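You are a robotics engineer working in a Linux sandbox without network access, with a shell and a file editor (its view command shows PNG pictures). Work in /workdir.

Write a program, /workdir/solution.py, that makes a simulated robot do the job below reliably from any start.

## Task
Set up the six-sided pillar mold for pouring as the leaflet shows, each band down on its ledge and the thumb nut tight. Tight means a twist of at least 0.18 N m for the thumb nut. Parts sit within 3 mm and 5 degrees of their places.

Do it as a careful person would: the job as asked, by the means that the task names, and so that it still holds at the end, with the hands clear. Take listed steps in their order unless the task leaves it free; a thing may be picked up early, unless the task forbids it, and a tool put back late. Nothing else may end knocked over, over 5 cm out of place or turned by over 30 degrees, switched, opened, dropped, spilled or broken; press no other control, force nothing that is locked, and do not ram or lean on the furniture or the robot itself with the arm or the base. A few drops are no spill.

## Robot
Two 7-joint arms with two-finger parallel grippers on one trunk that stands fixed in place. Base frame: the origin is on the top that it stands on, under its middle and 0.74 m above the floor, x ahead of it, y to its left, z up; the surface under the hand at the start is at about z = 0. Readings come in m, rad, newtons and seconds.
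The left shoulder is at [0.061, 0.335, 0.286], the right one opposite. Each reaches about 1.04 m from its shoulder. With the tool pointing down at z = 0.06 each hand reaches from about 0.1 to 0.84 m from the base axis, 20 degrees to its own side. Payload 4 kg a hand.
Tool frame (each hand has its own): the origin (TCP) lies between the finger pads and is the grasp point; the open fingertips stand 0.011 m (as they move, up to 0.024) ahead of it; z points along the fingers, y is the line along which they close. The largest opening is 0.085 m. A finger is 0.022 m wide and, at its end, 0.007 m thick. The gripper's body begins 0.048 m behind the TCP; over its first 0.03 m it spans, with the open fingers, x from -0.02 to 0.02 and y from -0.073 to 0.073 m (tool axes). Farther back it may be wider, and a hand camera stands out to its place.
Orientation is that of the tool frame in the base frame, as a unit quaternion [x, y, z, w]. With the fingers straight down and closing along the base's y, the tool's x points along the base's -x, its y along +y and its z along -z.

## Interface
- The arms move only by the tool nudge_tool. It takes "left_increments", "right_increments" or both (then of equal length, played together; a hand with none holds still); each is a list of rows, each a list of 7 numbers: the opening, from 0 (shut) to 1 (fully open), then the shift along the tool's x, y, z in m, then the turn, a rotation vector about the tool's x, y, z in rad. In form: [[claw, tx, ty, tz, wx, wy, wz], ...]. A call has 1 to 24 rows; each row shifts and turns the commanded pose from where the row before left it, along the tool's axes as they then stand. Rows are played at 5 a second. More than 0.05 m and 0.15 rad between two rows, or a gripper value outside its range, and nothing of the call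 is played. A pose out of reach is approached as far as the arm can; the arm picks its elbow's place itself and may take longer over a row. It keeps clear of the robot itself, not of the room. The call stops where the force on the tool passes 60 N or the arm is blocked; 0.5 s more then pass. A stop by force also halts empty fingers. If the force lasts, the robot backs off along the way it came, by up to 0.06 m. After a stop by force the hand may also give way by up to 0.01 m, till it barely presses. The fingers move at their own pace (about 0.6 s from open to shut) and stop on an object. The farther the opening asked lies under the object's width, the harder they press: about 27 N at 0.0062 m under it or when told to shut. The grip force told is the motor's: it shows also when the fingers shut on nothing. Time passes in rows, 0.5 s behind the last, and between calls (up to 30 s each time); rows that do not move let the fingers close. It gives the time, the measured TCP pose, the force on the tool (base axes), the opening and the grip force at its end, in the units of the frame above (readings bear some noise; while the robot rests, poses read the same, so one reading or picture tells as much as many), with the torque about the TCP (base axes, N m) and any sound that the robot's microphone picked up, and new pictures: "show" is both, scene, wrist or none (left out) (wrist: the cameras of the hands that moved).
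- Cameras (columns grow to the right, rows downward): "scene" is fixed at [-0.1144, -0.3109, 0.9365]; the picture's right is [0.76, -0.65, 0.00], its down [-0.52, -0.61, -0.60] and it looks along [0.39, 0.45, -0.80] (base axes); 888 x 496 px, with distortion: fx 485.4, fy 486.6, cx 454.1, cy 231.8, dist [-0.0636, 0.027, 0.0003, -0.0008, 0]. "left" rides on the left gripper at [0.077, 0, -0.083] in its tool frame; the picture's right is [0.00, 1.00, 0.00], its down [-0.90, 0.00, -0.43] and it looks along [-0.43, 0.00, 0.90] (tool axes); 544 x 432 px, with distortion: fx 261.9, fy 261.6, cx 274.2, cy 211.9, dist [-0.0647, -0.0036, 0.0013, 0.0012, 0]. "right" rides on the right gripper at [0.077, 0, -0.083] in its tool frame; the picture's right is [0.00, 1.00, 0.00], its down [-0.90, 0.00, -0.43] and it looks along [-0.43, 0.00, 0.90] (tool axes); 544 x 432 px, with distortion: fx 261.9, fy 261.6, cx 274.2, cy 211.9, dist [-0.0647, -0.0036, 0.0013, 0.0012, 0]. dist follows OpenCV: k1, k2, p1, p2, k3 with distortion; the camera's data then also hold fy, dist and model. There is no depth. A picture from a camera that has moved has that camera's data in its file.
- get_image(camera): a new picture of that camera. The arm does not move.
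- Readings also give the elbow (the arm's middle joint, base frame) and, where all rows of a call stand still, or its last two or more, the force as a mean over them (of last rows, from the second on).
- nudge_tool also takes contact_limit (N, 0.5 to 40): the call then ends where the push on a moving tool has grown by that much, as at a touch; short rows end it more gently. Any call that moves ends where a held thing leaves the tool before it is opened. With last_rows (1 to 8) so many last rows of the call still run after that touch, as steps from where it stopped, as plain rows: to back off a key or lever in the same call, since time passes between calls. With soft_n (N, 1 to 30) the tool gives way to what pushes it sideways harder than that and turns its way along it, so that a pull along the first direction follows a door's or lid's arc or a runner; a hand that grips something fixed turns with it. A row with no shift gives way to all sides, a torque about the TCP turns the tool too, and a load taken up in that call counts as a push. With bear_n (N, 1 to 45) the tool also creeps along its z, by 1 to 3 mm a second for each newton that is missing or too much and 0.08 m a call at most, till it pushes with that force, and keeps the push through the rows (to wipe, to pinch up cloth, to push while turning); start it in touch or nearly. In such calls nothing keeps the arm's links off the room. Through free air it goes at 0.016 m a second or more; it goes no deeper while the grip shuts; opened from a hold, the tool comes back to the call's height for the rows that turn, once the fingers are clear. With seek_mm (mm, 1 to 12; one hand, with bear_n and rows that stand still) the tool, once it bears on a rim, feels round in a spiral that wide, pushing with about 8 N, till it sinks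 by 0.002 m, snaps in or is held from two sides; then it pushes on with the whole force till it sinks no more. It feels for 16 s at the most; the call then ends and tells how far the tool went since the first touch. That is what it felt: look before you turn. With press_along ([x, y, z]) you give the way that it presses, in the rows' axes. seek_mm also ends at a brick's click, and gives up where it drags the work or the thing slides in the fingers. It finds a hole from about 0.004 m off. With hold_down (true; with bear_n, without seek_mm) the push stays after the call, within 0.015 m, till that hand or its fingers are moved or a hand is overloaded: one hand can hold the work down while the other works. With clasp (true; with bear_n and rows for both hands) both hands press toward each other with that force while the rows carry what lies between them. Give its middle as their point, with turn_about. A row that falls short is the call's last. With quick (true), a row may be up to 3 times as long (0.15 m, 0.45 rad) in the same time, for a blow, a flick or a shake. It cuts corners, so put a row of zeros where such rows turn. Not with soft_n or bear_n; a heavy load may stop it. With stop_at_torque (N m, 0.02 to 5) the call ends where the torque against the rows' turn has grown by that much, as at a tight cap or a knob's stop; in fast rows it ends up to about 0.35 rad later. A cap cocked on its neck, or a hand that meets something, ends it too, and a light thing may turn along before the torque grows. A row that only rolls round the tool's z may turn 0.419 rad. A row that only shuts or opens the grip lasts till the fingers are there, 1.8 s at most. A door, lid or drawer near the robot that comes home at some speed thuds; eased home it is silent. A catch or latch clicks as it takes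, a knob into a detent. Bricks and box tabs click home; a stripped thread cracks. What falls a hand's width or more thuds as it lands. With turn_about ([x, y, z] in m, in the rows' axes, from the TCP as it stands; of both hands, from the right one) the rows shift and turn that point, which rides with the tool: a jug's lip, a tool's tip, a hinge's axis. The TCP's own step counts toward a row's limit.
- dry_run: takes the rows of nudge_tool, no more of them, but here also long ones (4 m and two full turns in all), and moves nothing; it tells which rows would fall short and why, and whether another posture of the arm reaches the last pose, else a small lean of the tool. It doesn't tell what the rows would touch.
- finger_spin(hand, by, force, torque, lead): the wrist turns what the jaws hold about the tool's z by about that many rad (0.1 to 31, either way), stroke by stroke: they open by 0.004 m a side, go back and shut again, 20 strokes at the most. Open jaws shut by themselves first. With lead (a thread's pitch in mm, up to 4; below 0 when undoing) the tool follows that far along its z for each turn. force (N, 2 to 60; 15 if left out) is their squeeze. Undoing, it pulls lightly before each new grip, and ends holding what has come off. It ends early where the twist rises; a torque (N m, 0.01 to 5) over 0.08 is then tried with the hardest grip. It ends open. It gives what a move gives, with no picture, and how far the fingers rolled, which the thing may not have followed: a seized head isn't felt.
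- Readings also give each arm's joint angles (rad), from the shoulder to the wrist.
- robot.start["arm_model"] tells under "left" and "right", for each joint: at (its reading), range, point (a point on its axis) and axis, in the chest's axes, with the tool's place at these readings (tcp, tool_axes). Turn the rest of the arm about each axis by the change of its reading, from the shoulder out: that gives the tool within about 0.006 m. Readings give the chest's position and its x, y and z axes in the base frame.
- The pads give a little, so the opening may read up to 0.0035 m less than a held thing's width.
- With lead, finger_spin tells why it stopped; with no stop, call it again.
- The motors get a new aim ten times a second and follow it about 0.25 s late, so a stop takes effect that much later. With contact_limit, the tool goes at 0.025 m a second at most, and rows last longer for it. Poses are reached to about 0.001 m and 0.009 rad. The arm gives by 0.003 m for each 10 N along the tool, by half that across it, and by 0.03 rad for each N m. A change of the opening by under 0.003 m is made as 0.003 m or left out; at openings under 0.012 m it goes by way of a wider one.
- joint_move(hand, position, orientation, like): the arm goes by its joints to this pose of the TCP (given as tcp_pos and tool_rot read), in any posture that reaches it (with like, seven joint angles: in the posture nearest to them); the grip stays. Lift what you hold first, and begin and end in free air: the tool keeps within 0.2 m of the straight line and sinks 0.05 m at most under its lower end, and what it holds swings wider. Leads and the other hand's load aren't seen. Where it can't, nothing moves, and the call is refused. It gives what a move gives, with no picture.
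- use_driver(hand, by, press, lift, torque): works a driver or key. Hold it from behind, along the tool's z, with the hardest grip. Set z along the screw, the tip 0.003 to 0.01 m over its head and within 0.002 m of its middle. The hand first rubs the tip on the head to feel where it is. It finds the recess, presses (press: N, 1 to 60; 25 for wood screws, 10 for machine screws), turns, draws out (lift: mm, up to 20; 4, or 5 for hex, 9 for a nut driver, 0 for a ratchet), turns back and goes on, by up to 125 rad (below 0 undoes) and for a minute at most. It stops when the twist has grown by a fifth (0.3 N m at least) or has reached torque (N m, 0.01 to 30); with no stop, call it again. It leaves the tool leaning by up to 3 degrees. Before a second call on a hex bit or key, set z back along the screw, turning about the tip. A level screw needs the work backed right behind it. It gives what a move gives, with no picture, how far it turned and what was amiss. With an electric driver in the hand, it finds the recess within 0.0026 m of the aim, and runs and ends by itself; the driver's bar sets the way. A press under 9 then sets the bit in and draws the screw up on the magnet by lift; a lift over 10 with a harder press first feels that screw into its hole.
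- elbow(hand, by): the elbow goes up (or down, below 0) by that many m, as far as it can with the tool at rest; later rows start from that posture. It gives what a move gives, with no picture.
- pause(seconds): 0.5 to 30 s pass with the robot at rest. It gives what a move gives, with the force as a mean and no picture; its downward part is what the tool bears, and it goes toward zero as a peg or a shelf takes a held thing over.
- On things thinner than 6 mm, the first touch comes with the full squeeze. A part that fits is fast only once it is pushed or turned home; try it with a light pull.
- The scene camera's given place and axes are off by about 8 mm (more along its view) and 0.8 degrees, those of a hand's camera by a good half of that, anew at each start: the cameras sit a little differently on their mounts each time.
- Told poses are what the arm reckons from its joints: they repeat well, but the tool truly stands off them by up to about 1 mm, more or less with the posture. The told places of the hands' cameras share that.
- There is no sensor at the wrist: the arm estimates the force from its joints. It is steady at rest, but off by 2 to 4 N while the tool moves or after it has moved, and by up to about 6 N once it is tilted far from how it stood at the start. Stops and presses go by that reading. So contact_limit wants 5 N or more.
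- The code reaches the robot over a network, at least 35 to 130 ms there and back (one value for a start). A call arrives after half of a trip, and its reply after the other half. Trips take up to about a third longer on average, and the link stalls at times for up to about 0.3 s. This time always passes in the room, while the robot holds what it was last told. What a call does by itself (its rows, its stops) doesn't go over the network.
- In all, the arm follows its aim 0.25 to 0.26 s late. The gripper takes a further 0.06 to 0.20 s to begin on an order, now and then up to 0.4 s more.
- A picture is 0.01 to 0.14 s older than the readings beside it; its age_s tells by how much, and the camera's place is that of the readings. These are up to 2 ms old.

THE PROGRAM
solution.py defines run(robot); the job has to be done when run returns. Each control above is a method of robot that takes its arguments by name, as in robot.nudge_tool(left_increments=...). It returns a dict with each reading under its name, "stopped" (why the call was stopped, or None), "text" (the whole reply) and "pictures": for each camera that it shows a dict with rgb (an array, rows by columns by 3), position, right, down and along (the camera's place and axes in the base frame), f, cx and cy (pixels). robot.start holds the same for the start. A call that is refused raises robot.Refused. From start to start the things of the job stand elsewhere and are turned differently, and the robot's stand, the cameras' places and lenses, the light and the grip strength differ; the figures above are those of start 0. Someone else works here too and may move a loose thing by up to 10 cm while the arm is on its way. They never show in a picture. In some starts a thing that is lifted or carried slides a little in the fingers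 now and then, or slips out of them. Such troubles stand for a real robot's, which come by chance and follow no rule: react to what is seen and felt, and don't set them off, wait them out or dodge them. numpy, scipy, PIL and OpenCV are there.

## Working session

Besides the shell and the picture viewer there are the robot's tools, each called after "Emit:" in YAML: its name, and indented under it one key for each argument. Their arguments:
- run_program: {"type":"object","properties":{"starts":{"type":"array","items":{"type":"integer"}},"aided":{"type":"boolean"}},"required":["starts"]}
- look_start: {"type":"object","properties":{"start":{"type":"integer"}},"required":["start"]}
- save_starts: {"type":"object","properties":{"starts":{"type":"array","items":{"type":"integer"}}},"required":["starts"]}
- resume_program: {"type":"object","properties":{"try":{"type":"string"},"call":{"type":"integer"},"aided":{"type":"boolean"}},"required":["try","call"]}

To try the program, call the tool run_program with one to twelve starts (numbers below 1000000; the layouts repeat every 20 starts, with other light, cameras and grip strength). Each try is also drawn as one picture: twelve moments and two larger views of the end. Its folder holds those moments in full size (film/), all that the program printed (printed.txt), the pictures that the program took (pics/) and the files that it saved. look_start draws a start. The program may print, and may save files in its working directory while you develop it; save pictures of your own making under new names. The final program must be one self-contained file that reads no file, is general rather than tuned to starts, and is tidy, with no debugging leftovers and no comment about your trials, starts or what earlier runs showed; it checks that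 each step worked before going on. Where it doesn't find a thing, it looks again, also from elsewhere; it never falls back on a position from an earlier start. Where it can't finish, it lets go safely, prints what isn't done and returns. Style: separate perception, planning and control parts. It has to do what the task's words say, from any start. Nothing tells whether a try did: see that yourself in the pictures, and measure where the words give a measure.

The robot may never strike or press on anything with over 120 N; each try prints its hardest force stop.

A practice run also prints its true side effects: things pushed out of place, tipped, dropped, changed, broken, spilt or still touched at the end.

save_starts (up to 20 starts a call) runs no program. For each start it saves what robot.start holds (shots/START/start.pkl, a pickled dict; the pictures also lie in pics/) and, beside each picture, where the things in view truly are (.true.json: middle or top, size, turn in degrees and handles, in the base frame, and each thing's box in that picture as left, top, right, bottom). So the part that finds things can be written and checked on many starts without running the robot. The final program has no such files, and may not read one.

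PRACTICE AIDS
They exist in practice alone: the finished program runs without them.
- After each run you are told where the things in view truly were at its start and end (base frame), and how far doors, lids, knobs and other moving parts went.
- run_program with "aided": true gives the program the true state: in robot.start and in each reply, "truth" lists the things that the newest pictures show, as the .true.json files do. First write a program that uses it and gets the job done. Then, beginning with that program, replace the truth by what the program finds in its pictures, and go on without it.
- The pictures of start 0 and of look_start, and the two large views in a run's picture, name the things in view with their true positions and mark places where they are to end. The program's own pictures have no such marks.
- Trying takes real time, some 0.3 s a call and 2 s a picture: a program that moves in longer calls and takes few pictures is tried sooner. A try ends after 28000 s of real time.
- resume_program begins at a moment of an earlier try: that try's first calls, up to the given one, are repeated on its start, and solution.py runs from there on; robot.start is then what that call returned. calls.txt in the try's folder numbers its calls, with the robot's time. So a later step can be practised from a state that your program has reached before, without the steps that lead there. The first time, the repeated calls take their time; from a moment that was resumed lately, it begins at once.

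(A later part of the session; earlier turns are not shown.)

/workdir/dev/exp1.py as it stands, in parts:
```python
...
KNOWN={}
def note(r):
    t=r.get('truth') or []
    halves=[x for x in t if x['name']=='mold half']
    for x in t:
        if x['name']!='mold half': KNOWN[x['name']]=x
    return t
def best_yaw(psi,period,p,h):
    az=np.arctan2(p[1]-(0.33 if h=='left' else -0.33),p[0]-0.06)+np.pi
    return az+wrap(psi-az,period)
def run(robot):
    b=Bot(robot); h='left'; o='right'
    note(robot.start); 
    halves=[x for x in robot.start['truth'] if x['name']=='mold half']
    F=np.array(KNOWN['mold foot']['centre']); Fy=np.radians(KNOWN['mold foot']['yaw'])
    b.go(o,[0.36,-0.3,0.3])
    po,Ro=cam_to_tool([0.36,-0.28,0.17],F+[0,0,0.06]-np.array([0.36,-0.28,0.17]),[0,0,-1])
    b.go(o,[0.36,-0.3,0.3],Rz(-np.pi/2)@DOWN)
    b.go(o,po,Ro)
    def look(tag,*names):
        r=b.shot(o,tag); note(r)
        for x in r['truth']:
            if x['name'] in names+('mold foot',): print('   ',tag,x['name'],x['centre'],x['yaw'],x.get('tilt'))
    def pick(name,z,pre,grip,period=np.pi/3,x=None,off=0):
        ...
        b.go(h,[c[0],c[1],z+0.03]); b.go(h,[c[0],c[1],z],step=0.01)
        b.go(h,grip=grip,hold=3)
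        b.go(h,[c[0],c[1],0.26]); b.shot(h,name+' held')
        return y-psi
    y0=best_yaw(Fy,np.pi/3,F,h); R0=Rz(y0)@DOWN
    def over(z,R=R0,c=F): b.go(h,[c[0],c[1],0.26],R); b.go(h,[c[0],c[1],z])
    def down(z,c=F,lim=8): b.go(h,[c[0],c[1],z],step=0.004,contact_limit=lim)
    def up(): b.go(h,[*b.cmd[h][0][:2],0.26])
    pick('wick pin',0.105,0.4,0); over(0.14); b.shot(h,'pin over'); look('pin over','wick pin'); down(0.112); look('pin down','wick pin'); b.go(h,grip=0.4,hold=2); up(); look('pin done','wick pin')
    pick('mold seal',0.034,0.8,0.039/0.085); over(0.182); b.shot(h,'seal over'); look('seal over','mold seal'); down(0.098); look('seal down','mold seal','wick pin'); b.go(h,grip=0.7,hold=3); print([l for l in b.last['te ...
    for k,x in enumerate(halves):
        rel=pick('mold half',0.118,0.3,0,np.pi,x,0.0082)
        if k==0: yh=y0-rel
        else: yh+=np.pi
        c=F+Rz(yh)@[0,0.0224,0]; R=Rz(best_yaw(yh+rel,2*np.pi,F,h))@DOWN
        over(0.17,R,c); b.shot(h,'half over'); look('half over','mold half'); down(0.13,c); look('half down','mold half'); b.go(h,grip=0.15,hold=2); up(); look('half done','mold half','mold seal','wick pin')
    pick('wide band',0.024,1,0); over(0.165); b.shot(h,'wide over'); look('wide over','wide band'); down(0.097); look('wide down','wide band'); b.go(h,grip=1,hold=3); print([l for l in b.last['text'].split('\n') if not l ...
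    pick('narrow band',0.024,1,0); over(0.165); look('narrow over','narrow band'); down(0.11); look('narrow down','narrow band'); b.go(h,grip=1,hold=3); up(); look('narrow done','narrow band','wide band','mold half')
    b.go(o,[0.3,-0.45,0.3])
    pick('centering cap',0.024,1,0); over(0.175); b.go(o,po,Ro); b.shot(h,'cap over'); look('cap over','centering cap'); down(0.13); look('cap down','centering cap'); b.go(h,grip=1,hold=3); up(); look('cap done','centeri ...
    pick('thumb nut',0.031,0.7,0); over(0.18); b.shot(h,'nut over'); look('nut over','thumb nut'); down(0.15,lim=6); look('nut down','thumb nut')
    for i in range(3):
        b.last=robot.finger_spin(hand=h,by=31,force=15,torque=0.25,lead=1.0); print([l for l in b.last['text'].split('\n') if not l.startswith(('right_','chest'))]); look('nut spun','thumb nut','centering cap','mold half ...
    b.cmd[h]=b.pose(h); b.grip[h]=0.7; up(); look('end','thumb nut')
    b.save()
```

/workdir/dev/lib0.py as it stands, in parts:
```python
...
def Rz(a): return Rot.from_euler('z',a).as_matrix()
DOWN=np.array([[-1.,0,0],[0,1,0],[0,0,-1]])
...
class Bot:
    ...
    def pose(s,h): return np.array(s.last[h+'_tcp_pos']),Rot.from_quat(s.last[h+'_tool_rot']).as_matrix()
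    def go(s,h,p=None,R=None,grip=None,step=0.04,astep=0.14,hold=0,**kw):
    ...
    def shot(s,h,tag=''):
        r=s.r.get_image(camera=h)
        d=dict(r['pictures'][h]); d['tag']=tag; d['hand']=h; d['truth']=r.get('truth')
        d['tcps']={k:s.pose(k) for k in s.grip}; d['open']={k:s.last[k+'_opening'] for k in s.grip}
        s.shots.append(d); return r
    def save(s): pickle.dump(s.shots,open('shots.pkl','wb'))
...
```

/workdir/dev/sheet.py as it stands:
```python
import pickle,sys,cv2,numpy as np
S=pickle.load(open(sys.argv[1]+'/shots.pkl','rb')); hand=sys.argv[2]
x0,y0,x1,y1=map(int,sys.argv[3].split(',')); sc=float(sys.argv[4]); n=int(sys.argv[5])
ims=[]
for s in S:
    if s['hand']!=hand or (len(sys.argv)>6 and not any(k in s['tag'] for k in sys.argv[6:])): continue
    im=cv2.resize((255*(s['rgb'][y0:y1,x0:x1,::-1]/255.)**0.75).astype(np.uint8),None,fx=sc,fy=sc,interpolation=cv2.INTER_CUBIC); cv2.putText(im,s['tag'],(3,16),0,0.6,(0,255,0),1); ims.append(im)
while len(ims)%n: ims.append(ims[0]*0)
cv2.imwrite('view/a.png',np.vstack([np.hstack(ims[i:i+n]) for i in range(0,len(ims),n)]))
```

```bash
cd /workdir && tail -3 runs/011_start2/calls.txt && python - <<'EOF'
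s=open('dev/exp1.py').read()
i=s.index("    pick('wick pin'"); j=s.index("    for k,x in enumerate(halves)")
s=s[:i]+'''    b.grip[h]=0.012/0.085
    t=np.radians(-30); yy=np.radians(-150)
    Rt=Rz(yy+np.pi)@DOWN@Rot.from_euler('y',-t).as_matrix()
    print('tool z',Rt[:,2],'x',Rt[:,0])
    corner=np.array([-0.011,0,0.0248]) if Rt[2,0]>0 else np.array([0.011,0,0.0248])
    def at(z): return np.array([F[0],F[1],z])-Rt@corner
    b.go(h,R=Rz(yy+np.pi)@DOWN); b.go(h,at(0.17),Rt); b.go(h,at(0.095),step=0.02); b.shot(h,'push'); look('push','mold seal')
    for z in np.arange(0.08,0.025,-0.006):
        b.go(h,at(z),step=0.003,hold=2); look('z %.3f'%z,'mold seal','wick pin')
        if b.last[h+'_force'][2]>35: break
    b.shot(h,'pushed'); b.go(h,at(0.17),step=0.02); b.go(h,[F[0],F[1],0.26],Rz(yy+np.pi)@DOWN); look('seal done','mold seal','wick pin'); b.shot(h,'seal done')
'''+s[j:]
i=s.index("    note(robot.start)"); j=s.index("    def look(")
s=s[:i]+'''    T0=[('mold foot',[0.393,0.024,0.015],-71),('wide band',[0.246,-0.013,0.008],2),('narrow band',[0.111,-0.028,0.008],-36),('centering cap',[0.474,-0.166,0.008],177),('thumb nut',[0.151,0.102,0.01],83)]
    for n,c,y in T0: KNOWN[n]=dict(name=n,centre=c,yaw=y)
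    halves=[dict(name='mold half',centre=[0.262,0.11,0.055],yaw=84),dict(name='mold half',centre=[0.334,0.446,0.055],yaw=71)]
    F=np.array(KNOWN['mold foot']['centre']); Fy=np.radians(KNOWN['mold foot']['yaw']); po,Ro=b.pose(o)
'''+s[j:]
i=s.index("    pick('narrow band'")
s=s[:i]+"    b.save()\n"
s=s.replace("over(0.17,R,c)","over(0.175,R,c)").replace("down(0.13,c)","down(0.13,c,14)")
open('dev/exp4.py','w').write(s)
EOF
cat dev/lib0.py dev/exp4.py > solution.py
```

```text
86 97.0 s get_image
87 98.2 s nudge_tool
88 98.3 s get_image
```

Emit:
resume_program:
  try: "011_start2"
  call: 87
  aided: true

```text
start 2: the program ran to its end; ended at 186 s after 82 calls; force stops 0; side effects: none; picture: runs/012_start2/film.png
truly, at the start (base frame, m): mold foot middle [0.393, 0.024, 0.015], turned -71.0 degrees; wick pin middle [0.404, 0.206, 0.064], turned 93.0 degrees; mold seal middle [0.313, 0.289, 0.012], turned -161.0 degrees; mold half middle [0.262, 0.11, 0.055], turned 84.0 degrees; mold half middle [0.334, 0.446, 0.055], turned 71.0 degrees; wide band middle [0.246, -0.013, 0.008], turned 2.0 degrees; narrow band middle [0.111, -0.028, 0.008], turned -36.0 degrees; centering cap middle [0.474, -0.166, 0.008], turned 177.0 degrees; thumb nut middle [0.151, 0.102, 0.01], turned 83.0 degrees; leaflet middle [0.613, 0.158, 0.133], turned -93.0 degrees
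truly, at the end (base frame, m): mold foot middle [0.393, 0.024, 0.015], turned -71.0 degrees; wick pin middle [0.393, 0.024, 0.078], turned 49.0 degrees; mold seal middle [0.393, 0.024, 0.029], turned 109.0 degrees; mold half middle [0.38, 0.02, 0.075], turned 109.0 degrees; mold half middle [0.461, 0.068, 0.025], turned -53.0 degrees; wide band middle [0.393, 0.024, 0.063], turned -9.0 degrees; narrow band middle [0.111, -0.028, 0.008], turned -36.0 degrees; centering cap middle [0.474, -0.166, 0.008], turned 177.0 degrees; thumb nut middle [0.151, 0.102, 0.01], turned 83.0 degrees; leaflet middle [0.615, 0.158, 0.133], turned -92.0 degrees
f [0.379, 0.019, 0.075] 109.0 0
    half over mold half [0.407, 0.029, 0.112] -71.0 2
STOP stopped in row 8 (left hand): the force on the tool changed by as much as was asked; the commanded pose now lies on the row's line, as far along as the tool got
left t 162.2 err [ 1.3  0.2 28.8] [ 0.11  0.35 -0.04] F [-1.6, 0.5, 3.9] op 0.0029 30.2
    half down mold foot [0.393, 0.024, 0.015] -71.0 0
    half down mold half [0.379, 0.019, 0.075] 109.0 0
    half down mold half [0.407, 0.029, 0.097] -71.0 2
left t 163.9 err [-1.1 -0.5  0. ] [0. 0. 0.] F [-1.4, 0.1, 2.8] op 0.0127 0.1
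left t 165.1 err [-1.5  0.2 -0.4] [-0.07 -0.09  0.  ] F [0.2, -1.1, -0.1] op 0.0127 0.0
    half done mold foot [0.393, 0.024, 0.015] -71.0 0
    half done wick pin [0.393, 0.024, 0.078] 49.0 0
    half done mold seal [0.393, 0.024, 0.029] 109.0 0
    half done mold half [0.379, 0.019, 0.075] 109.0 0
    half done mold half [0.429, 0.05, 0.076] -65.0 34
left t 166.0 err [-1.5  0.  -0.3] [0. 0. 0.] F [-0.1, -1.3, 0.2] op 0.0127 0.1
left t 167.7 err [-2.  -0.5 -0.7] [-0.17 -0.3   0.2 ] F [0.6, -0.2, 0.9] op 0.0848 0.0
left t 168.6 err [-1.6 -0.9 -0.7] [-0.17 -0.3   0.2 ] F [-0.4, -0.1, 1.4] op 0.0848 0.1
left t 170.4 err [-1.2 -1.1 -0.5] [-0.21 -0.14  0.2 ] F [-0.5, -0.1, 1.9] op 0.0848 0.0
left t 171.6 err [-1.  -0.8 -0.5] [-0.11 -0.2   0.2 ] F [-1.1, 1.2, 2.4] op 0.0848 0.0
left t 173.4 err [-1.  -0.7 -0.6] [-0.11 -0.2   0.2 ] F [-1.1, 1.0, 2.3] op 0.0592 34.8
left t 175.2 err [-1.9 -0.9  0.3] [-0.17 -0.3   0.2 ] F [-1.9, -1.3, -0.5] op 0.0592 35.5
left t 176.7 err [-1.3  0.1  0. ] [-0.29 -0.21 -0.2 ] F [-1.3, -0.6, 1.4] op 0.0592 34.4
left t 177.9 err [-1.3 -1.2 -0.6] [-0.17 -0.44 -0.04] F [-1.9, -0.6, 1.3] op 0.0592 34.6
    wide over mold foot [0.393, 0.024, 0.015] -71.0 0
    wide over wide band [0.392, 0.023, 0.149] -11.0 0
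left t 182.1 err [-0.8 -0.8 -0.6] [-0.13 -0.19 -0.04] F [0.6, -1.1, 3.1] op 0.0592 34.7
    wide down mold foot [0.393, 0.024, 0.015] -71.0 0
    wide down wide band [0.392, 0.023, 0.081] -11.0 0
left t 183.9 err [-0.8 -0.7 -0.7] [-0.13 -0.19 -0.04] F [0.8, -1.0, 3.0] op 0.0852 0.0
['time_s: 183.9', "left joints allow a turn about the tool's z of: [3.665, -4.538]"]
left t 185.7 err [-1.4 -0.9  0.3] [-0.2  -0.28 -0.04] F [-0.6, -2.0, 0.3] op 0.0852 0.0
    wide done mold foot [0.393, 0.024, 0.015] -71.0 0
    wide done mold half [0.38, 0.02, 0.075] 109.0 0
    wide done mold half [0.461, 0.068, 0.025] -53.0 106
    wide done wide band [0.393, 0.024, 0.063] -9.0 5
```

```bash
cd /workdir && grep -v 'mold foot\|wick pin' runs/012_start2/printed.txt | cut -c1-150 | sed 's/\[[^]]*\] F/F/' | head -62; python dev/sheet.py runs/012_start2 right 165,80,385,320 1.5 5 push 0.050 0.038 0.026 done over down
```

```text
tool z [-0.4330127 -0.25      -0.8660254] x [-0.75      -0.4330127  0.5      ]
left t 100.8 err [-0.1  0.4 -1.2] F [-1.5, 0.0, 1.3] op 0.0116 0.1
left t 102.3 err [ 0.2  0.8 -0.3] F [-0.4, -0.5, 0.3] op 0.0116 0.2
left t 103.7 err [-0.4  0.6 -0.6] F [-0.3, -1.2, 2.4] op 0.0116 0.0
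    push mold seal [0.394, 0.023, 0.076] 109.0 0
left t 105.9 err [0.3 0.2 5.4] F [-2.2, 1.7, 15.1] op 0.0116 0.2
    z 0.080 mold seal [0.394, 0.023, 0.074] 109.0 0
left t 107.6 err [0.2 0.5 5.2] F [-1.3, 0.8, 14.3] op 0.0116 0.3
    z 0.074 mold seal [0.394, 0.023, 0.068] 109.0 1
left t 109.3 err [0.2 0.5 4.8] F [0.2, 0.1, 14.2] op 0.0116 0.5
    z 0.068 mold seal [0.394, 0.023, 0.061] 109.0 1
left t 111.0 err [0.4 0.4 5.7] F [0.0, 0.8, 14.2] op 0.0116 0.1
    z 0.062 mold seal [0.394, 0.023, 0.056] 109.0 1
left t 112.7 err [0.3 0.5 6.5] F [-0.4, 1.7, 15.0] op 0.0116 0.3
    z 0.056 mold seal [0.394, 0.023, 0.051] 109.0 1
left t 114.4 err [0.5 0.4 6.1] F [-0.9, 2.2, 15.6] op 0.0116 0.8
    z 0.050 mold seal [0.394, 0.023, 0.045] 109.0 1
left t 116.1 err [0.2 0.3 6.2] F [-1.0, 0.9, 16.0] op 0.0116 0.1
    z 0.044 mold seal [0.393, 0.023, 0.039] 109.0 1
left t 117.8 err [ 0.2  0.3 11.8] F [-3.1, 5.1, 28.2] op 0.0123 2.3
    z 0.038 mold seal [0.393, 0.023, 0.038] 109.0 1
left t 120.1 err [ 0.8 -0.6  7.8] F [-5.0, 6.2, 42.5] op 0.0123 3.3
    z 0.032 mold seal [0.393, 0.023, 0.029] 108.0 0
left t 122.3 err [  0.5  -0.1 -10.8] F [-1.1, -0.4, -0.1] op 0.0116 0.1
left t 123.7 err [-0.3  0.5 -0.5] F [-0.7, -1.0, -0.6] op 0.0116 0.1
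    seal done mold seal [0.393, 0.023, 0.029] 108.0 0
left t 124.7 err [-0.1  0.4 -0.1] F [-1.0, -0.7, -0.5] op 0.0116 0.0
left t 126.7 err [-0.3  0.2 -0.6] F [-0.9, -0.9, 0.8] op 0.0256 0.0
left t 127.6 err [-0.2 -0.3 -0.5] F [-1.0, -0.4, 0.8] op 0.0256 0.1
left t 128.8 err [-0.7 -0.5 -1.2] F [0.0, 1.4, 1.1] op 0.0256 0.1
left t 130.0 err [-0.8  0.1  0.1] F [-0.5, -0.5, 1.9] op 0.0256 0.0
left t 131.8 err [-0.9  0.4 -0.2] F [-0.4, -0.3, 1.5] op 0.0029 30.2
left t 133.2 err [-0.  -0.1 -0.3] F [-1.0, 0.3, 0.1] op 0.0029 30.0
left t 134.9 err [-0.   0.2 -0.5] F [-0.3, 0.2, -1.6] op 0.0029 30.3
left t 136.1 err [-0.9  0.2 -0.9] F [-1.0, -0.2, 0.1] op 0.0029 29.7
    half over mold half [0.379, 0.019, 0.112] 109.0 0
    half over mold half [0.334, 0.446, 0.055] 71.0 0
STOP stopped in row 12 (left hand): the force on the tool changed by as much as was asked; the commanded pose now lies on the row's line, as far along
left t 139.6 err [-0.4  0.5  7.5] F [-0.9, 0.2, 2.4] op 0.0029 30.3
    half down mold half [0.38, 0.019, 0.075] 109.0 0
    half down mold half [0.334, 0.446, 0.055] 71.0 0
left t 141.1 err [-0.1  0.  -0.1] F [-0.7, -0.5, 1.7] op 0.0127 0.0
left t 142.5 err [0.4 0.1 0.1] F [-1.2, 1.5, -0.7] op 0.0127 0.0
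    half done mold seal [0.393, 0.024, 0.029] 109.0 0
    half done mold half [0.38, 0.019, 0.075] 109.0 0
    half done mold half [0.334, 0.446, 0.055] 71.0 0
left t 143.3 err [ 0.5 -0.3 -0.5] F [-0.8, 1.3, -0.5] op 0.0127 0.0
left t 147.7 err [ 0.3  0.1 -0.7] F [-0.3, -2.9, 1.1] op 0.026 0.0
left t 148.6 err [ 0.4 -0.3 -0.9] F [-1.0, -2.5, 1.0] op 0.026 0.1
left t 149.8 err [ 0.3 -0.9 -0.7] F [-1.9, -0.5, 2.8] op 0.026 0.0
left t 151.0 err [-0.6 -0.6 -0.6] F [-0.8, -0.4, 2.2] op 0.026 0.1
left t 152.8 err [-0.5 -0.6 -0.4] F [-0.5, -0.6, 2.4] op 0.0029 29.3
left t 154.4 err [-0.4 -0.4  0.5] F [-2.0, -1.1, -1.1] op 0.0029 30.5
left t 158.7 err [ 0.8 -0.3 -1. ] F [-1.4, 0.7, -0.1] op 0.0029 30.5
left t 159.9 err [ 0.4 -0.4 -0.6] F [-1.0, 0.4, 0.3] op 0.0029 30.3
    half over mold half [0.379, 0.019, 0.075] 109.0 0
    half over mold half [0.407, 0.029, 0.112] -71.0 2
STOP stopped in row 8 (left hand): the force on the tool changed by as much as was asked; the commanded pose now lies on the row's line, as far along 
left t 162.2 err [ 1.3  0.2 28.8] F [-1.6, 0.5, 3.9] op 0.0029 30.2
    half down mold half [0.379, 0.019, 0.075] 109.0 0
    half down mold half [0.407, 0.029, 0.097] -71.0 2
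left t 163.9 err [-1.1 -0.5  0. ] F [-1.4, 0.1, 2.8] op 0.0127 0.1
```

View /workdir/view/a.png

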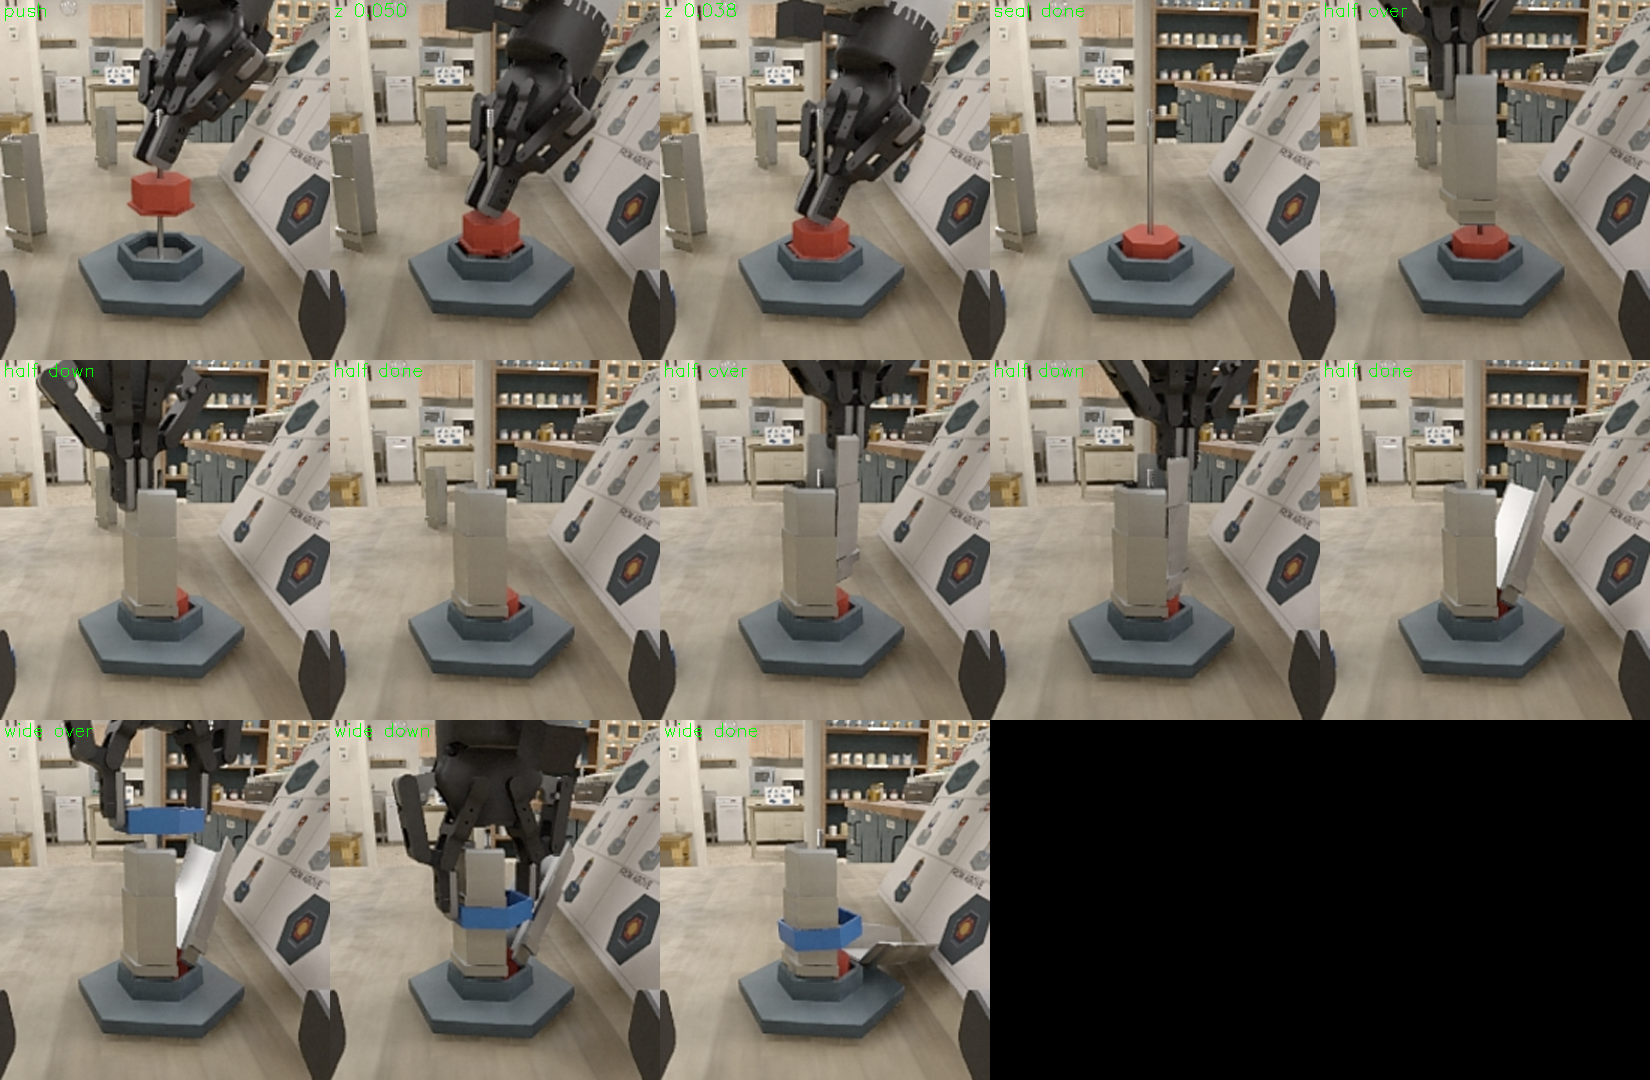

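```bash
cd /workdir && grep -n '142.[0-9] s' runs/012_start2/calls.txt; python - <<'EOF'
s=open('dev/exp4.py').read()
i=s.index("    b.grip[h]=0.012/0.085")
s=s[:i].replace('0.26]','0.29]')+'''    b.grip[h]=0.15; up()
    rel=pick('mold half',0.118,0.3,0,np.pi,halves[1],0.0082)
    yh=np.radians(-71); c=F+Rz(yh)@[0,0.0224+0.001,0]; R=Rz(best_yaw(yh+rel,2*np.pi,F,h))@DOWN
    over(0.175,R,c); b.shot(h,'half over'); look('half over','mold half'); down(0.13,c,14); look('half down','mold half'); b.go(h,grip=0.15,hold=2); up(); look('half done','mold half','mold seal','wick pin')
    c=F+[0.001,0.001,0]
    pick('wide band',0.024,1,0); over(0.17,c=c); b.shot(h,'wide over'); look('wide over','wide band'); down(0.097,c,14); look('wide down','wide band'); b.go(h,grip=1,hold=3); up(); look('wide done','wide band','mold half'); b.shot(h,'wide done')
    pick('narrow band',0.024,1,0); over(0.17,c=c); b.shot(h,'narrow over'); look('narrow over','narrow band'); down(0.11,c,14); look('narrow down','narrow band'); b.go(h,grip=1,hold=3); up(); look('narrow done','narrow band','wide band','mold half')
    b.go(o,[0.3,-0.45,0.3])
    pick('centering cap',0.024,1,0); over(0.175); b.go(o,po,Ro); b.shot(h,'cap over'); look('cap over','centering cap'); down(0.13,F,14); look('cap down','centering cap'); b.go(h,grip=1,hold=3); up(); look('cap done','centering cap','wick pin','mold half')
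    pick('thumb nut',0.031,0.7,0); over(0.18); b.shot(h,'nut over'); look('nut over','thumb nut'); down(0.15,lim=6); look('nut down','thumb nut')
    for i in range(3):
        b.last=robot.finger_spin(hand=h,by=31,force=15,torque=0.25,lead=1.0); print([l for l in b.last['text'].split('\\n') if not l.startswith(('right_','chest'))]); look('nut spun','thumb nut','centering cap','mold half')
        if b.last['stopped']: break
    b.cmd[h]=b.pose(h); b.grip[h]=0.7; up(); look('end','thumb nut'); b.shot(h,'end')
    b.save()
'''
open('dev/exp5.py','w').write(s)
EOF
cat dev/lib0.py dev/exp5.py > solution.py
```

```text
132:132 142.5 s nudge_tool
133:133 142.6 s get_image
```

Emit:
resume_program:
  try: "012_start2"
  call: 132
  aided: true

```text
start 2: the program ran to its end; ended at 443 s after 100 calls; force stops 0; side effects: none; picture: runs/013_start2/film.png
truly, at the start (base frame, m): mold foot middle [0.393, 0.024, 0.015], turned -71.0 degrees; wick pin middle [0.404, 0.206, 0.064], turned 93.0 degrees; mold seal middle [0.313, 0.289, 0.012], turned -161.0 degrees; mold half middle [0.262, 0.11, 0.055], turned 84.0 degrees; mold half middle [0.334, 0.446, 0.055], turned 71.0 degrees; wide band middle [0.246, -0.013, 0.008], turned 2.0 degrees; narrow band middle [0.111, -0.028, 0.008], turned -36.0 degrees; centering cap middle [0.474, -0.166, 0.008], turned 177.0 degrees; thumb nut middle [0.151, 0.102, 0.01], turned 83.0 degrees; leaflet middle [0.613, 0.158, 0.133], turned -93.0 degrees
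truly, at the end (base frame, m): mold foot middle [0.393, 0.024, 0.015], turned -72.0 degrees; mold seal middle [0.393, 0.024, 0.029], turned 109.0 degrees; mold half middle [0.38, 0.019, 0.075], turned 110.0 degrees; mold half middle [0.406, 0.029, 0.075], turned -70.0 degrees; wide band middle [0.393, 0.024, 0.05], turned -10.0 degrees; narrow band middle [0.393, 0.024, 0.104], turned -10.0 degrees; centering cap middle [0.393, 0.024, 0.127], turned 170.0 degrees; thumb nut middle [0.393, 0.024, 0.145], turned 94.0 degrees; leaflet middle [0.613, 0.158, 0.133], turned -93.0 degrees
l got
left t 256.6 err [-0.1 -0.6 19.8] [-0.11 -0.35 -0.04] F [-0.2, 0.0, 1.1] op 0.0279 34.4
    nut down mold foot [0.393, 0.024, 0.015] -71.0 0
    nut down thumb nut [0.393, 0.025, 0.15] 109.0 0
['time_s: 320.3', 'left_tcp_pos: [0.3931, 0.0254, 0.1682]', 'left_tool_rot: [0.584, 0.812, -0.004, 0.002]', 'left_force: [-2.1, -0.1, 3.1]', 'left_mean force: [-2.29, -0.28, 3.05]', 'left_torque: [0.05, -0.11, -0.05]', 'left_opening: 0.0416', 'left_finger_force: 0.0', 'left_joint angles: [0.052, 0.812, -1.199, 1.682, 0.798, 1.218, 2.944]', 'left_elbow: [0.3609, 0.323, 0.5801]', 'fingers rolled: 15.708', 'strokes: 6']
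    nut spun mold foot [0.393, 0.024, 0.015] -72.0 0
    nut spun mold half [0.379, 0.02, 0.075] 107.0 0
    nut spun mold half [0.407, 0.028, 0.075] -73.0 0
    nut spun centering cap [0.393, 0.024, 0.128] 167.0 0
    nut spun thumb nut [0.393, 0.024, 0.148] -70.0 0
['time_s: 392.0', 'left_tcp_pos: [0.392, 0.024, 0.1676]', 'left_tool_rot: [0.584, 0.812, -0.005, 0.008]', 'left_force: [-1.4, -0.1, 2.4]', 'left_mean force: [-1.24, -0.22, 2.36]', 'left_torque: [0.14, -0.12, 0.05]', 'left_opening: 0.0416', 'left_finger_force: 0.0', 'left_joint angles: [0.063, 0.785, -1.166, 1.696, 0.778, 1.182, 2.958]', 'left_elbow: [0.3539, 0.3211, 0.5871]', 'fingers rolled: 15.708', 'strokes: 6']
    nut spun mold foot [0.393, 0.024, 0.015] -72.0 0
    nut spun mold half [0.379, 0.02, 0.075] 108.0 0
    nut spun mold half [0.407, 0.028, 0.075] -72.0 0
    nut spun centering cap [0.393, 0.023, 0.128] 168.0 0
    nut spun thumb nut [0.393, 0.024, 0.146] 110.0 0
['time_s: 441.1', 'left_tcp_pos: [0.3929, 0.0255, 0.1674]', 'left_tool_rot: [-0.64, 0.769, -0.011, -0.003]', 'left_force: [-2.2, 0.2, 1.5]', 'left_mean force: [-2.17, 0.26, 1.5]', 'left_torque: [0.03, -0.12, -0.03]', 'left_opening: 0.042', 'left_finger_force: 0.2', 'left_joint angles: [0.4, 0.524, -0.489, 1.716, 0.283, 0.953, 0.759]', 'left_elbow: [0.2542, 0.255, 0.6518]', 'fingers rolled: 6.632', 'strokes: 5', 'stopped: the twist at the wrist rose to the torque asked for']
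    nut spun mold foot [0.393, 0.024, 0.015] -72.0 0
    nut spun mold half [0.38, 0.019, 0.075] 110.0 0
    nut spun mold half [0.406, 0.029, 0.075] -70.0 0
    nut spun centering cap [0.393, 0.024, 0.127] 170.0 0
    nut spun thumb nut [0.393, 0.024, 0.145] 94.0 0
left t 442.6 err [0.2 1.1 0.2] [-0.09 -0.07  0.07] F [-1.6, 0.5, 0.5] op 0.0601 0.0
    end mold foot [0.393, 0.024, 0.015] -72.0 0
    end thumb nut [0.393, 0.024, 0.145] 94.0 0
```

```bash
cd /workdir && grep -v 'mold foot\|wick pin' runs/013_start2/printed.txt | cut -c1-330 | sed 's/\[[^]]*\] F/F/' | grep -B1 '^    \|STOP\|^\[' | grep -v '^--' | cut -c1-300| head -70; python dev/sheet.py runs/013_start2 right 205,80,345,320 1.6 8
```

```text
left t 162.4 err [-0.6  0.5 -0.9] F [-1.3, -0.6, -0.4] op 0.0029 30.6
    half over mold half [0.38, 0.019, 0.075] 109.0 0
    half over mold half [0.407, 0.029, 0.111] -71.0 0
STOP stopped in row 12 (left hand): the force on the tool changed by as much as was asked; the commanded pose now lies on the row's line, as far along as the tool got
left t 165.9 err [-0.5 -0.   8. ] F [0.1, -0.5, 1.8] op 0.0029 29.9
    half down mold half [0.38, 0.019, 0.075] 109.0 0
    half down mold half [0.407, 0.028, 0.075] -71.0 0
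left t 168.8 err [0.  0.3 0.1] F [-0.8, -0.3, 0.6] op 0.0127 0.0
    half done mold seal [0.393, 0.024, 0.029] 109.0 0
    half done mold half [0.379, 0.019, 0.075] 109.0 0
    half done mold half [0.406, 0.028, 0.075] -71.0 0
left t 182.1 err [-0.1  0.4 -0.3] F [0.5, -0.5, 1.9] op 0.0592 34.6
    wide over wide band [0.394, 0.024, 0.154] -11.0 0
STOP stopped in row 16 (left hand): the force on the tool changed by as much as was asked; the commanded pose now lies on the row's line, as far along as the tool got
left t 186.2 err [-0.9 -0.1 22. ] F [0.1, -1.5, 1.2] op 0.0592 34.4
    wide down wide band [0.394, 0.024, 0.103] -11.0 0
left t 190.4 err [1.7 1.2 0. ] F [0.0, -0.2, 0.0] op 0.0852 0.1
    wide done mold half [0.379, 0.019, 0.075] 109.0 0
    wide done mold half [0.407, 0.028, 0.075] -71.0 0
    wide done wide band [0.393, 0.024, 0.05] -11.0 0
left t 205.8 err [0.8 0.3 0.5] F [-1.3, -1.3, 1.8] op 0.0553 34.6
    narrow over narrow band [0.394, 0.027, 0.153] -11.0 0
STOP stopped in row 8 (left hand): the force on the tool changed by as much as was asked; the commanded pose now lies on the row's line, as far along as the tool got
left t 208.1 err [ 0.6 -1.3 45. ] F [-1.3, -0.8, 1.8] op 0.0553 34.4
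    narrow down narrow band [0.394, 0.025, 0.137] -11.0 0
left t 211.5 err [0.5 0.5 0.4] F [0.2, -0.5, -0.2] op 0.0852 0.2
    narrow done mold half [0.38, 0.019, 0.075] 109.0 0
    narrow done mold half [0.407, 0.028, 0.075] -71.0 0
    narrow done wide band [0.393, 0.024, 0.05] -11.0 0
    narrow done narrow band [0.393, 0.024, 0.104] -12.0 0
right t 233.1 err [0.6 1.2 0. ] F [0.6, -6.8, 1.5] op 0.0852 0.2
    cap over centering cap [0.395, 0.023, 0.159] 169.0 0
STOP stopped in row 12 (left hand): the force on the tool changed by as much as was asked; the commanded pose now lies on the row's line, as far along as the tool got
left t 236.2 err [ 0.1  1.4 13.1] F [0.3, -0.4, 3.5] op 0.056 34.6
    cap down centering cap [0.394, 0.024, 0.128] 169.0 0
left t 240.3 err [-0.5 -0.1  0.7] F [-0.4, 0.1, 1.0] op 0.0852 0.2
    cap done mold half [0.38, 0.019, 0.075] 109.0 0
    cap done mold half [0.407, 0.028, 0.075] -71.0 0
    cap done centering cap [0.394, 0.024, 0.127] 169.0 0
left t 254.8 err [ 0.  -0.3  0.2] F [0.5, 0.1, 0.2] op 0.0279 34.8
    nut over thumb nut [0.392, 0.025, 0.16] 109.0 0
STOP stopped in row 5 (left hand): the force on the tool changed by as much as was asked; the commanded pose now lies on the row's line, as far along as the tool got
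left t 256.6 err [-0.1 -0.6 19.8] F [-0.2, 0.0, 1.1] op 0.0279 34.4
    nut down thumb nut [0.393, 0.025, 0.15] 109.0 0
['time_s: 320.3', 'left_tcp_pos: [0.3931, 0.0254, 0.1682]', 'left_tool_rot: [0.584, 0.812, -0.004, 0.002]', 'left_force: [-2.1, -0.1, 3.1]', 'left_mean force: [-2.29, -0.28, 3.05]', 'left_torque: [0.05, -0.11, -0.05]', 'left_opening: 0.0416', 'left_finger_force: 0.0', 'left_joint angles: [0.052, 0.8
    nut spun mold half [0.379, 0.02, 0.075] 107.0 0
    nut spun mold half [0.407, 0.028, 0.075] -73.0 0
    nut spun centering cap [0.393, 0.024, 0.128] 167.0 0
    nut spun thumb nut [0.393, 0.024, 0.148] -70.0 0
['time_s: 392.0', 'left_tcp_pos: [0.392, 0.024, 0.1676]', 'left_tool_rot: [0.584, 0.812, -0.005, 0.008]', 'left_force: [-1.4, -0.1, 2.4]', 'left_mean force: [-1.24, -0.22, 2.36]', 'left_torque: [0.14, -0.12, 0.05]', 'left_opening: 0.0416', 'left_finger_force: 0.0', 'left_joint angles: [0.063, 0.785,
    nut spun mold half [0.379, 0.02, 0.075] 108.0 0
    nut spun mold half [0.407, 0.028, 0.075] -72.0 0
    nut spun centering cap [0.393, 0.023, 0.128] 168.0 0
    nut spun thumb nut [0.393, 0.024, 0.146] 110.0 0
['time_s: 441.1', 'left_tcp_pos: [0.3929, 0.0255, 0.1674]', 'left_tool_rot: [-0.64, 0.769, -0.011, -0.003]', 'left_force: [-2.2, 0.2, 1.5]', 'left_mean force: [-2.17, 0.26, 1.5]', 'left_torque: [0.03, -0.12, -0.03]', 'left_opening: 0.042', 'left_finger_force: 0.2', 'left_joint angles: [0.4, 0.524, -
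    nut spun mold half [0.38, 0.019, 0.075] 110.0 0
    nut spun mold half [0.406, 0.029, 0.075] -70.0 0
    nut spun centering cap [0.393, 0.024, 0.127] 170.0 0
    nut spun thumb nut [0.393, 0.024, 0.145] 94.0 0
left t 442.6 err [0.2 1.1 0.2] F [-1.6, 0.5, 0.5] op 0.0601 0.0
    end thumb nut [0.393, 0.024, 0.145] 94.0 0
```

View /workdir/view/a.png

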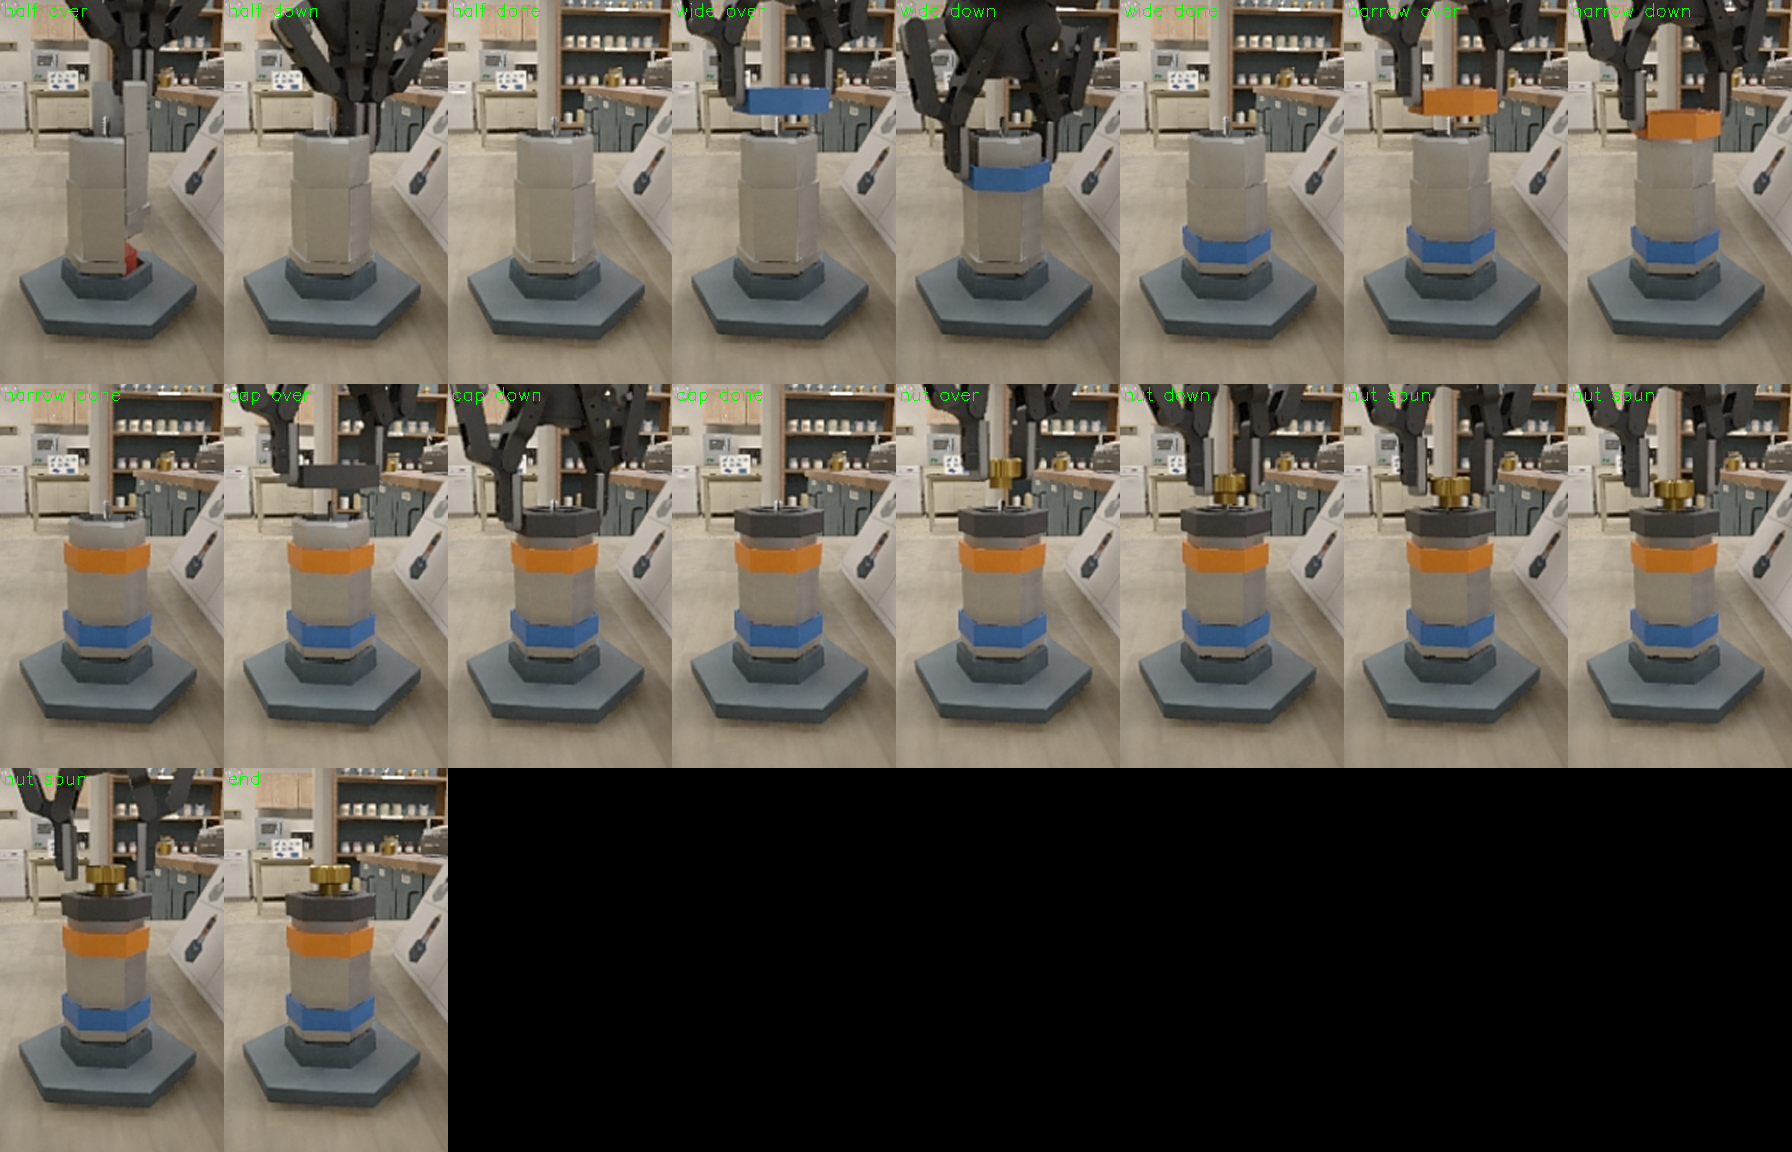

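```bash
cd /workdir && grep -n 'finger_spin' runs/013_start2/calls.txt; cat > dev/exp6.py <<'EOF'
def run(robot):
    b=Bot(robot); h='left'; o='right'
    def look(tag):
        r=robot.get_image(camera=o)
        print('   ',tag,'T',b.last[h+'_torque'][2],'q7',b.last[h+'_joint angles'][6],'F',b.last[h+'_force'],[(x['name'][-4:],x['yaw']) for x in r['truth'] if x['name'] in ('mold foot','thumb nut','centering cap')],[l for l in b.last['text'].split('\n') if not l.startswith(('left','right','chest','time'))])
    look('start')
    b.last=robot.nudge_tool(left_increments=[[0,0,0,0,0,0,0]]*3); look('grip')
    for i in range(26):
        b.last=robot.nudge_tool(left_increments=[[0,0,0,0,0,0,0.015]]*2+[[0,0,0,0,0,0,0]]*2); look(i)
    b.last=robot.nudge_tool(left_increments=[[0.6,0,0,0,0,0,0]]*3); look('open')
EOF
cat dev/lib0.py dev/exp6.py > solution.py
```

```text
224:224 320.3 s finger_spin
226:226 392.0 s finger_spin
228:228 441.1 s finger_spin
```

Emit:
resume_program:
  try: "013_start2"
  call: 228
  aided: true

```text
start 2: the program ran to its end; ended at 483 s after 57 calls; force stops 0; side effects: none; picture: runs/014_start2/film.png
truly, at the start (base frame, m): mold foot middle [0.393, 0.024, 0.015], turned -71.0 degrees; wick pin middle [0.404, 0.206, 0.064], turned 93.0 degrees; mold seal middle [0.313, 0.289, 0.012], turned -161.0 degrees; mold half middle [0.262, 0.11, 0.055], turned 84.0 degrees; mold half middle [0.334, 0.446, 0.055], turned 71.0 degrees; wide band middle [0.246, -0.013, 0.008], turned 2.0 degrees; narrow band middle [0.111, -0.028, 0.008], turned -36.0 degrees; centering cap middle [0.474, -0.166, 0.008], turned 177.0 degrees; thumb nut middle [0.151, 0.102, 0.01], turned 83.0 degrees; leaflet middle [0.613, 0.158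, 0.133], turned -93.0 degrees
truly, at the end (base frame, m): mold foot middle [0.393, 0.024, 0.015], turned -72.0 degrees; wick pin middle [0.393, 0.024, 0.078], turned 46.0 degrees; mold seal middle [0.393, 0.024, 0.029], turned 106.0 degrees; mold half middle [0.379, 0.02, 0.075], turned 107.0 degrees; mold half middle [0.407, 0.028, 0.075], turned -73.0 degrees; wide band middle [0.393, 0.024, 0.05], turned -12.0 degrees; narrow band middle [0.393, 0.024, 0.104], turned -12.0 degrees; centering cap middle [0.393, 0.024, 0.127], turned 167.0 degrees; thumb nut middle [0.393, 0.024, 0.145], turned 59.0 degrees; leaflet middle [0.613, 0.158, 0.133], turned -93.0 degrees
, 92.0)] []
    1 T 0.19 q7 0.806 F [-2.5, 0.6, 2.1] [('foot', -72.0), (' cap', 167.0), (' nut', 91.0)] []
    2 T 0.22 q7 0.836 F [-2.2, 0.9, 2.2] [('foot', -72.0), (' cap', 167.0), (' nut', 90.0)] []
    3 T 0.25 q7 0.864 F [-2.1, 0.8, 2.2] [('foot', -72.0), (' cap', 167.0), (' nut', 88.0)] []
    4 T 0.22 q7 0.887 F [-2.7, 0.6, 2.1] [('foot', -72.0), (' cap', 167.0), (' nut', 87.0)] []
    5 T 0.24 q7 0.918 F [-2.3, 0.2, 1.9] [('foot', -72.0), (' cap', 167.0), (' nut', 85.0)] []
    6 T 0.24 q7 0.937 F [-1.7, 0.9, 1.6] [('foot', -72.0), (' cap', 167.0), (' nut', 84.0)] []
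    7 T 0.25 q7 0.965 F [-1.6, 1.3, 1.5] [('foot', -72.0), (' cap', 167.0), (' nut', 82.0)] []
    8 T 0.25 q7 0.991 F [-0.9, 1.2, 1.7] [('foot', -72.0), (' cap', 167.0), (' nut', 81.0)] []
    9 T 0.22 q7 1.012 F [-1.5, 0.8, 2.3] [('foot', -72.0), (' cap', 167.0), (' nut', 79.0)] []
    10 T 0.26 q7 1.037 F [-1.8, 1.1, 2.0] [('foot', -72.0), (' cap', 167.0), (' nut', 78.0)] []
    11 T 0.26 q7 1.061 F [-1.8, 0.8, 2.1] [('foot', -72.0), (' cap', 167.0), (' nut', 76.0)] []
    12 T 0.24 q7 1.089 F [-1.7, 0.8, 1.9] [('foot', -72.0), (' cap', 167.0), (' nut', 74.0)] []
    13 T 0.22 q7 1.115 F [-1.2, 0.8, 1.9] [('foot', -72.0), (' cap', 167.0), (' nut', 73.0)] []
    14 T 0.23 q7 1.134 F [-1.2, 0.1, 2.1] [('foot', -72.0), (' cap', 167.0), (' nut', 72.0)] []
    15 T 0.25 q7 1.162 F [-0.6, -0.1, 2.2] [('foot', -72.0), (' cap', 167.0), (' nut', 70.0)] []
    16 T 0.34 q7 1.187 F [0.1, 0.0, 2.2] [('foot', -72.0), (' cap', 167.0), (' nut', 68.0)] []
    17 T 0.3 q7 1.215 F [-0.5, -0.1, 2.6] [('foot', -72.0), (' cap', 167.0), (' nut', 67.0)] []
    18 T 0.3 q7 1.232 F [-0.6, 0.2, 2.3] [('foot', -72.0), (' cap', 167.0), (' nut', 66.0)] []
    19 T 0.33 q7 1.258 F [-1.1, 0.1, 2.1] [('foot', -72.0), (' cap', 167.0), (' nut', 64.0)] []
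    20 T 0.38 q7 1.29 F [-1.4, -0.1, 2.0] [('foot', -72.0), (' cap', 167.0), (' nut', 63.0)] []
    21 T 0.34 q7 1.316 F [-1.7, 0.3, 2.1] [('foot', -72.0), (' cap', 167.0), (' nut', 62.0)] []
    22 T 0.35 q7 1.34 F [-1.6, -0.2, 1.9] [('foot', -72.0), (' cap', 167.0), (' nut', 60.0)] []
    23 T 0.32 q7 1.367 F [-1.9, 0.0, 1.7] [('foot', -72.0), (' cap', 167.0), (' nut', 59.0)] []
    24 T 0.33 q7 1.389 F [-1.1, 0.0, 0.9] [('foot', -72.0), (' cap', 167.0), (' nut', 59.0)] []
    25 T 0.35 q7 1.417 F [-1.0, 0.0, 1.2] [('foot', -72.0), (' cap', 167.0), (' nut', 58.0)] []
    open T 0.01 q7 1.426 F [-0.8, 0.2, 1.1] [('foot', -72.0), (' cap', 167.0), (' nut', 59.0)] []
```

```bash
cd /workdir && cut -c1-200 runs/014_start2/printed.txt | head -14
```

```text
    start T -0.03 q7 0.759 F [-2.2, 0.2, 1.5] [('foot', -72.0), (' cap', 170.0), (' nut', 94.0)] ['fingers rolled: 6.632', 'strokes: 5', 'stopped: the twist at the wrist rose to the torque asked for']
    grip T -0.03 q7 0.759 F [-2.1, 0.3, 1.6] [('foot', -72.0), (' cap', 170.0), (' nut', 94.0)] []
    0 T 0.04 q7 0.787 F [-2.3, 0.2, 1.9] [('foot', -72.0), (' cap', 168.0), (' nut', 92.0)] []
    1 T 0.19 q7 0.806 F [-2.5, 0.6, 2.1] [('foot', -72.0), (' cap', 167.0), (' nut', 91.0)] []
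    2 T 0.22 q7 0.836 F [-2.2, 0.9, 2.2] [('foot', -72.0), (' cap', 167.0), (' nut', 90.0)] []
    3 T 0.25 q7 0.864 F [-2.1, 0.8, 2.2] [('foot', -72.0), (' cap', 167.0), (' nut', 88.0)] []
    4 T 0.22 q7 0.887 F [-2.7, 0.6, 2.1] [('foot', -72.0), (' cap', 167.0), (' nut', 87.0)] []
    5 T 0.24 q7 0.918 F [-2.3, 0.2, 1.9] [('foot', -72.0), (' cap', 167.0), (' nut', 85.0)] []
    6 T 0.24 q7 0.937 F [-1.7, 0.9, 1.6] [('foot', -72.0), (' cap', 167.0), (' nut', 84.0)] []
    7 T 0.25 q7 0.965 F [-1.6, 1.3, 1.5] [('foot', -72.0), (' cap', 167.0), (' nut', 82.0)] []
    8 T 0.25 q7 0.991 F [-0.9, 1.2, 1.7] [('foot', -72.0), (' cap', 167.0), (' nut', 81.0)] []
    9 T 0.22 q7 1.012 F [-1.5, 0.8, 2.3] [('foot', -72.0), (' cap', 167.0), (' nut', 79.0)] []
    10 T 0.26 q7 1.037 F [-1.8, 1.1, 2.0] [('foot', -72.0), (' cap', 167.0), (' nut', 78.0)] []
    11 T 0.26 q7 1.061 F [-1.8, 0.8, 2.1] [('foot', -72.0), (' cap', 167.0), (' nut', 76.0)] []
```

```bash
cd /workdir && sed -i 's/0,0.015\]\]\*2+/0,0.05]]*3+/; s/range(26)/range(12)/' dev/exp6.py && cat dev/lib0.py dev/exp6.py > solution.py
```

```text
(no output)
```

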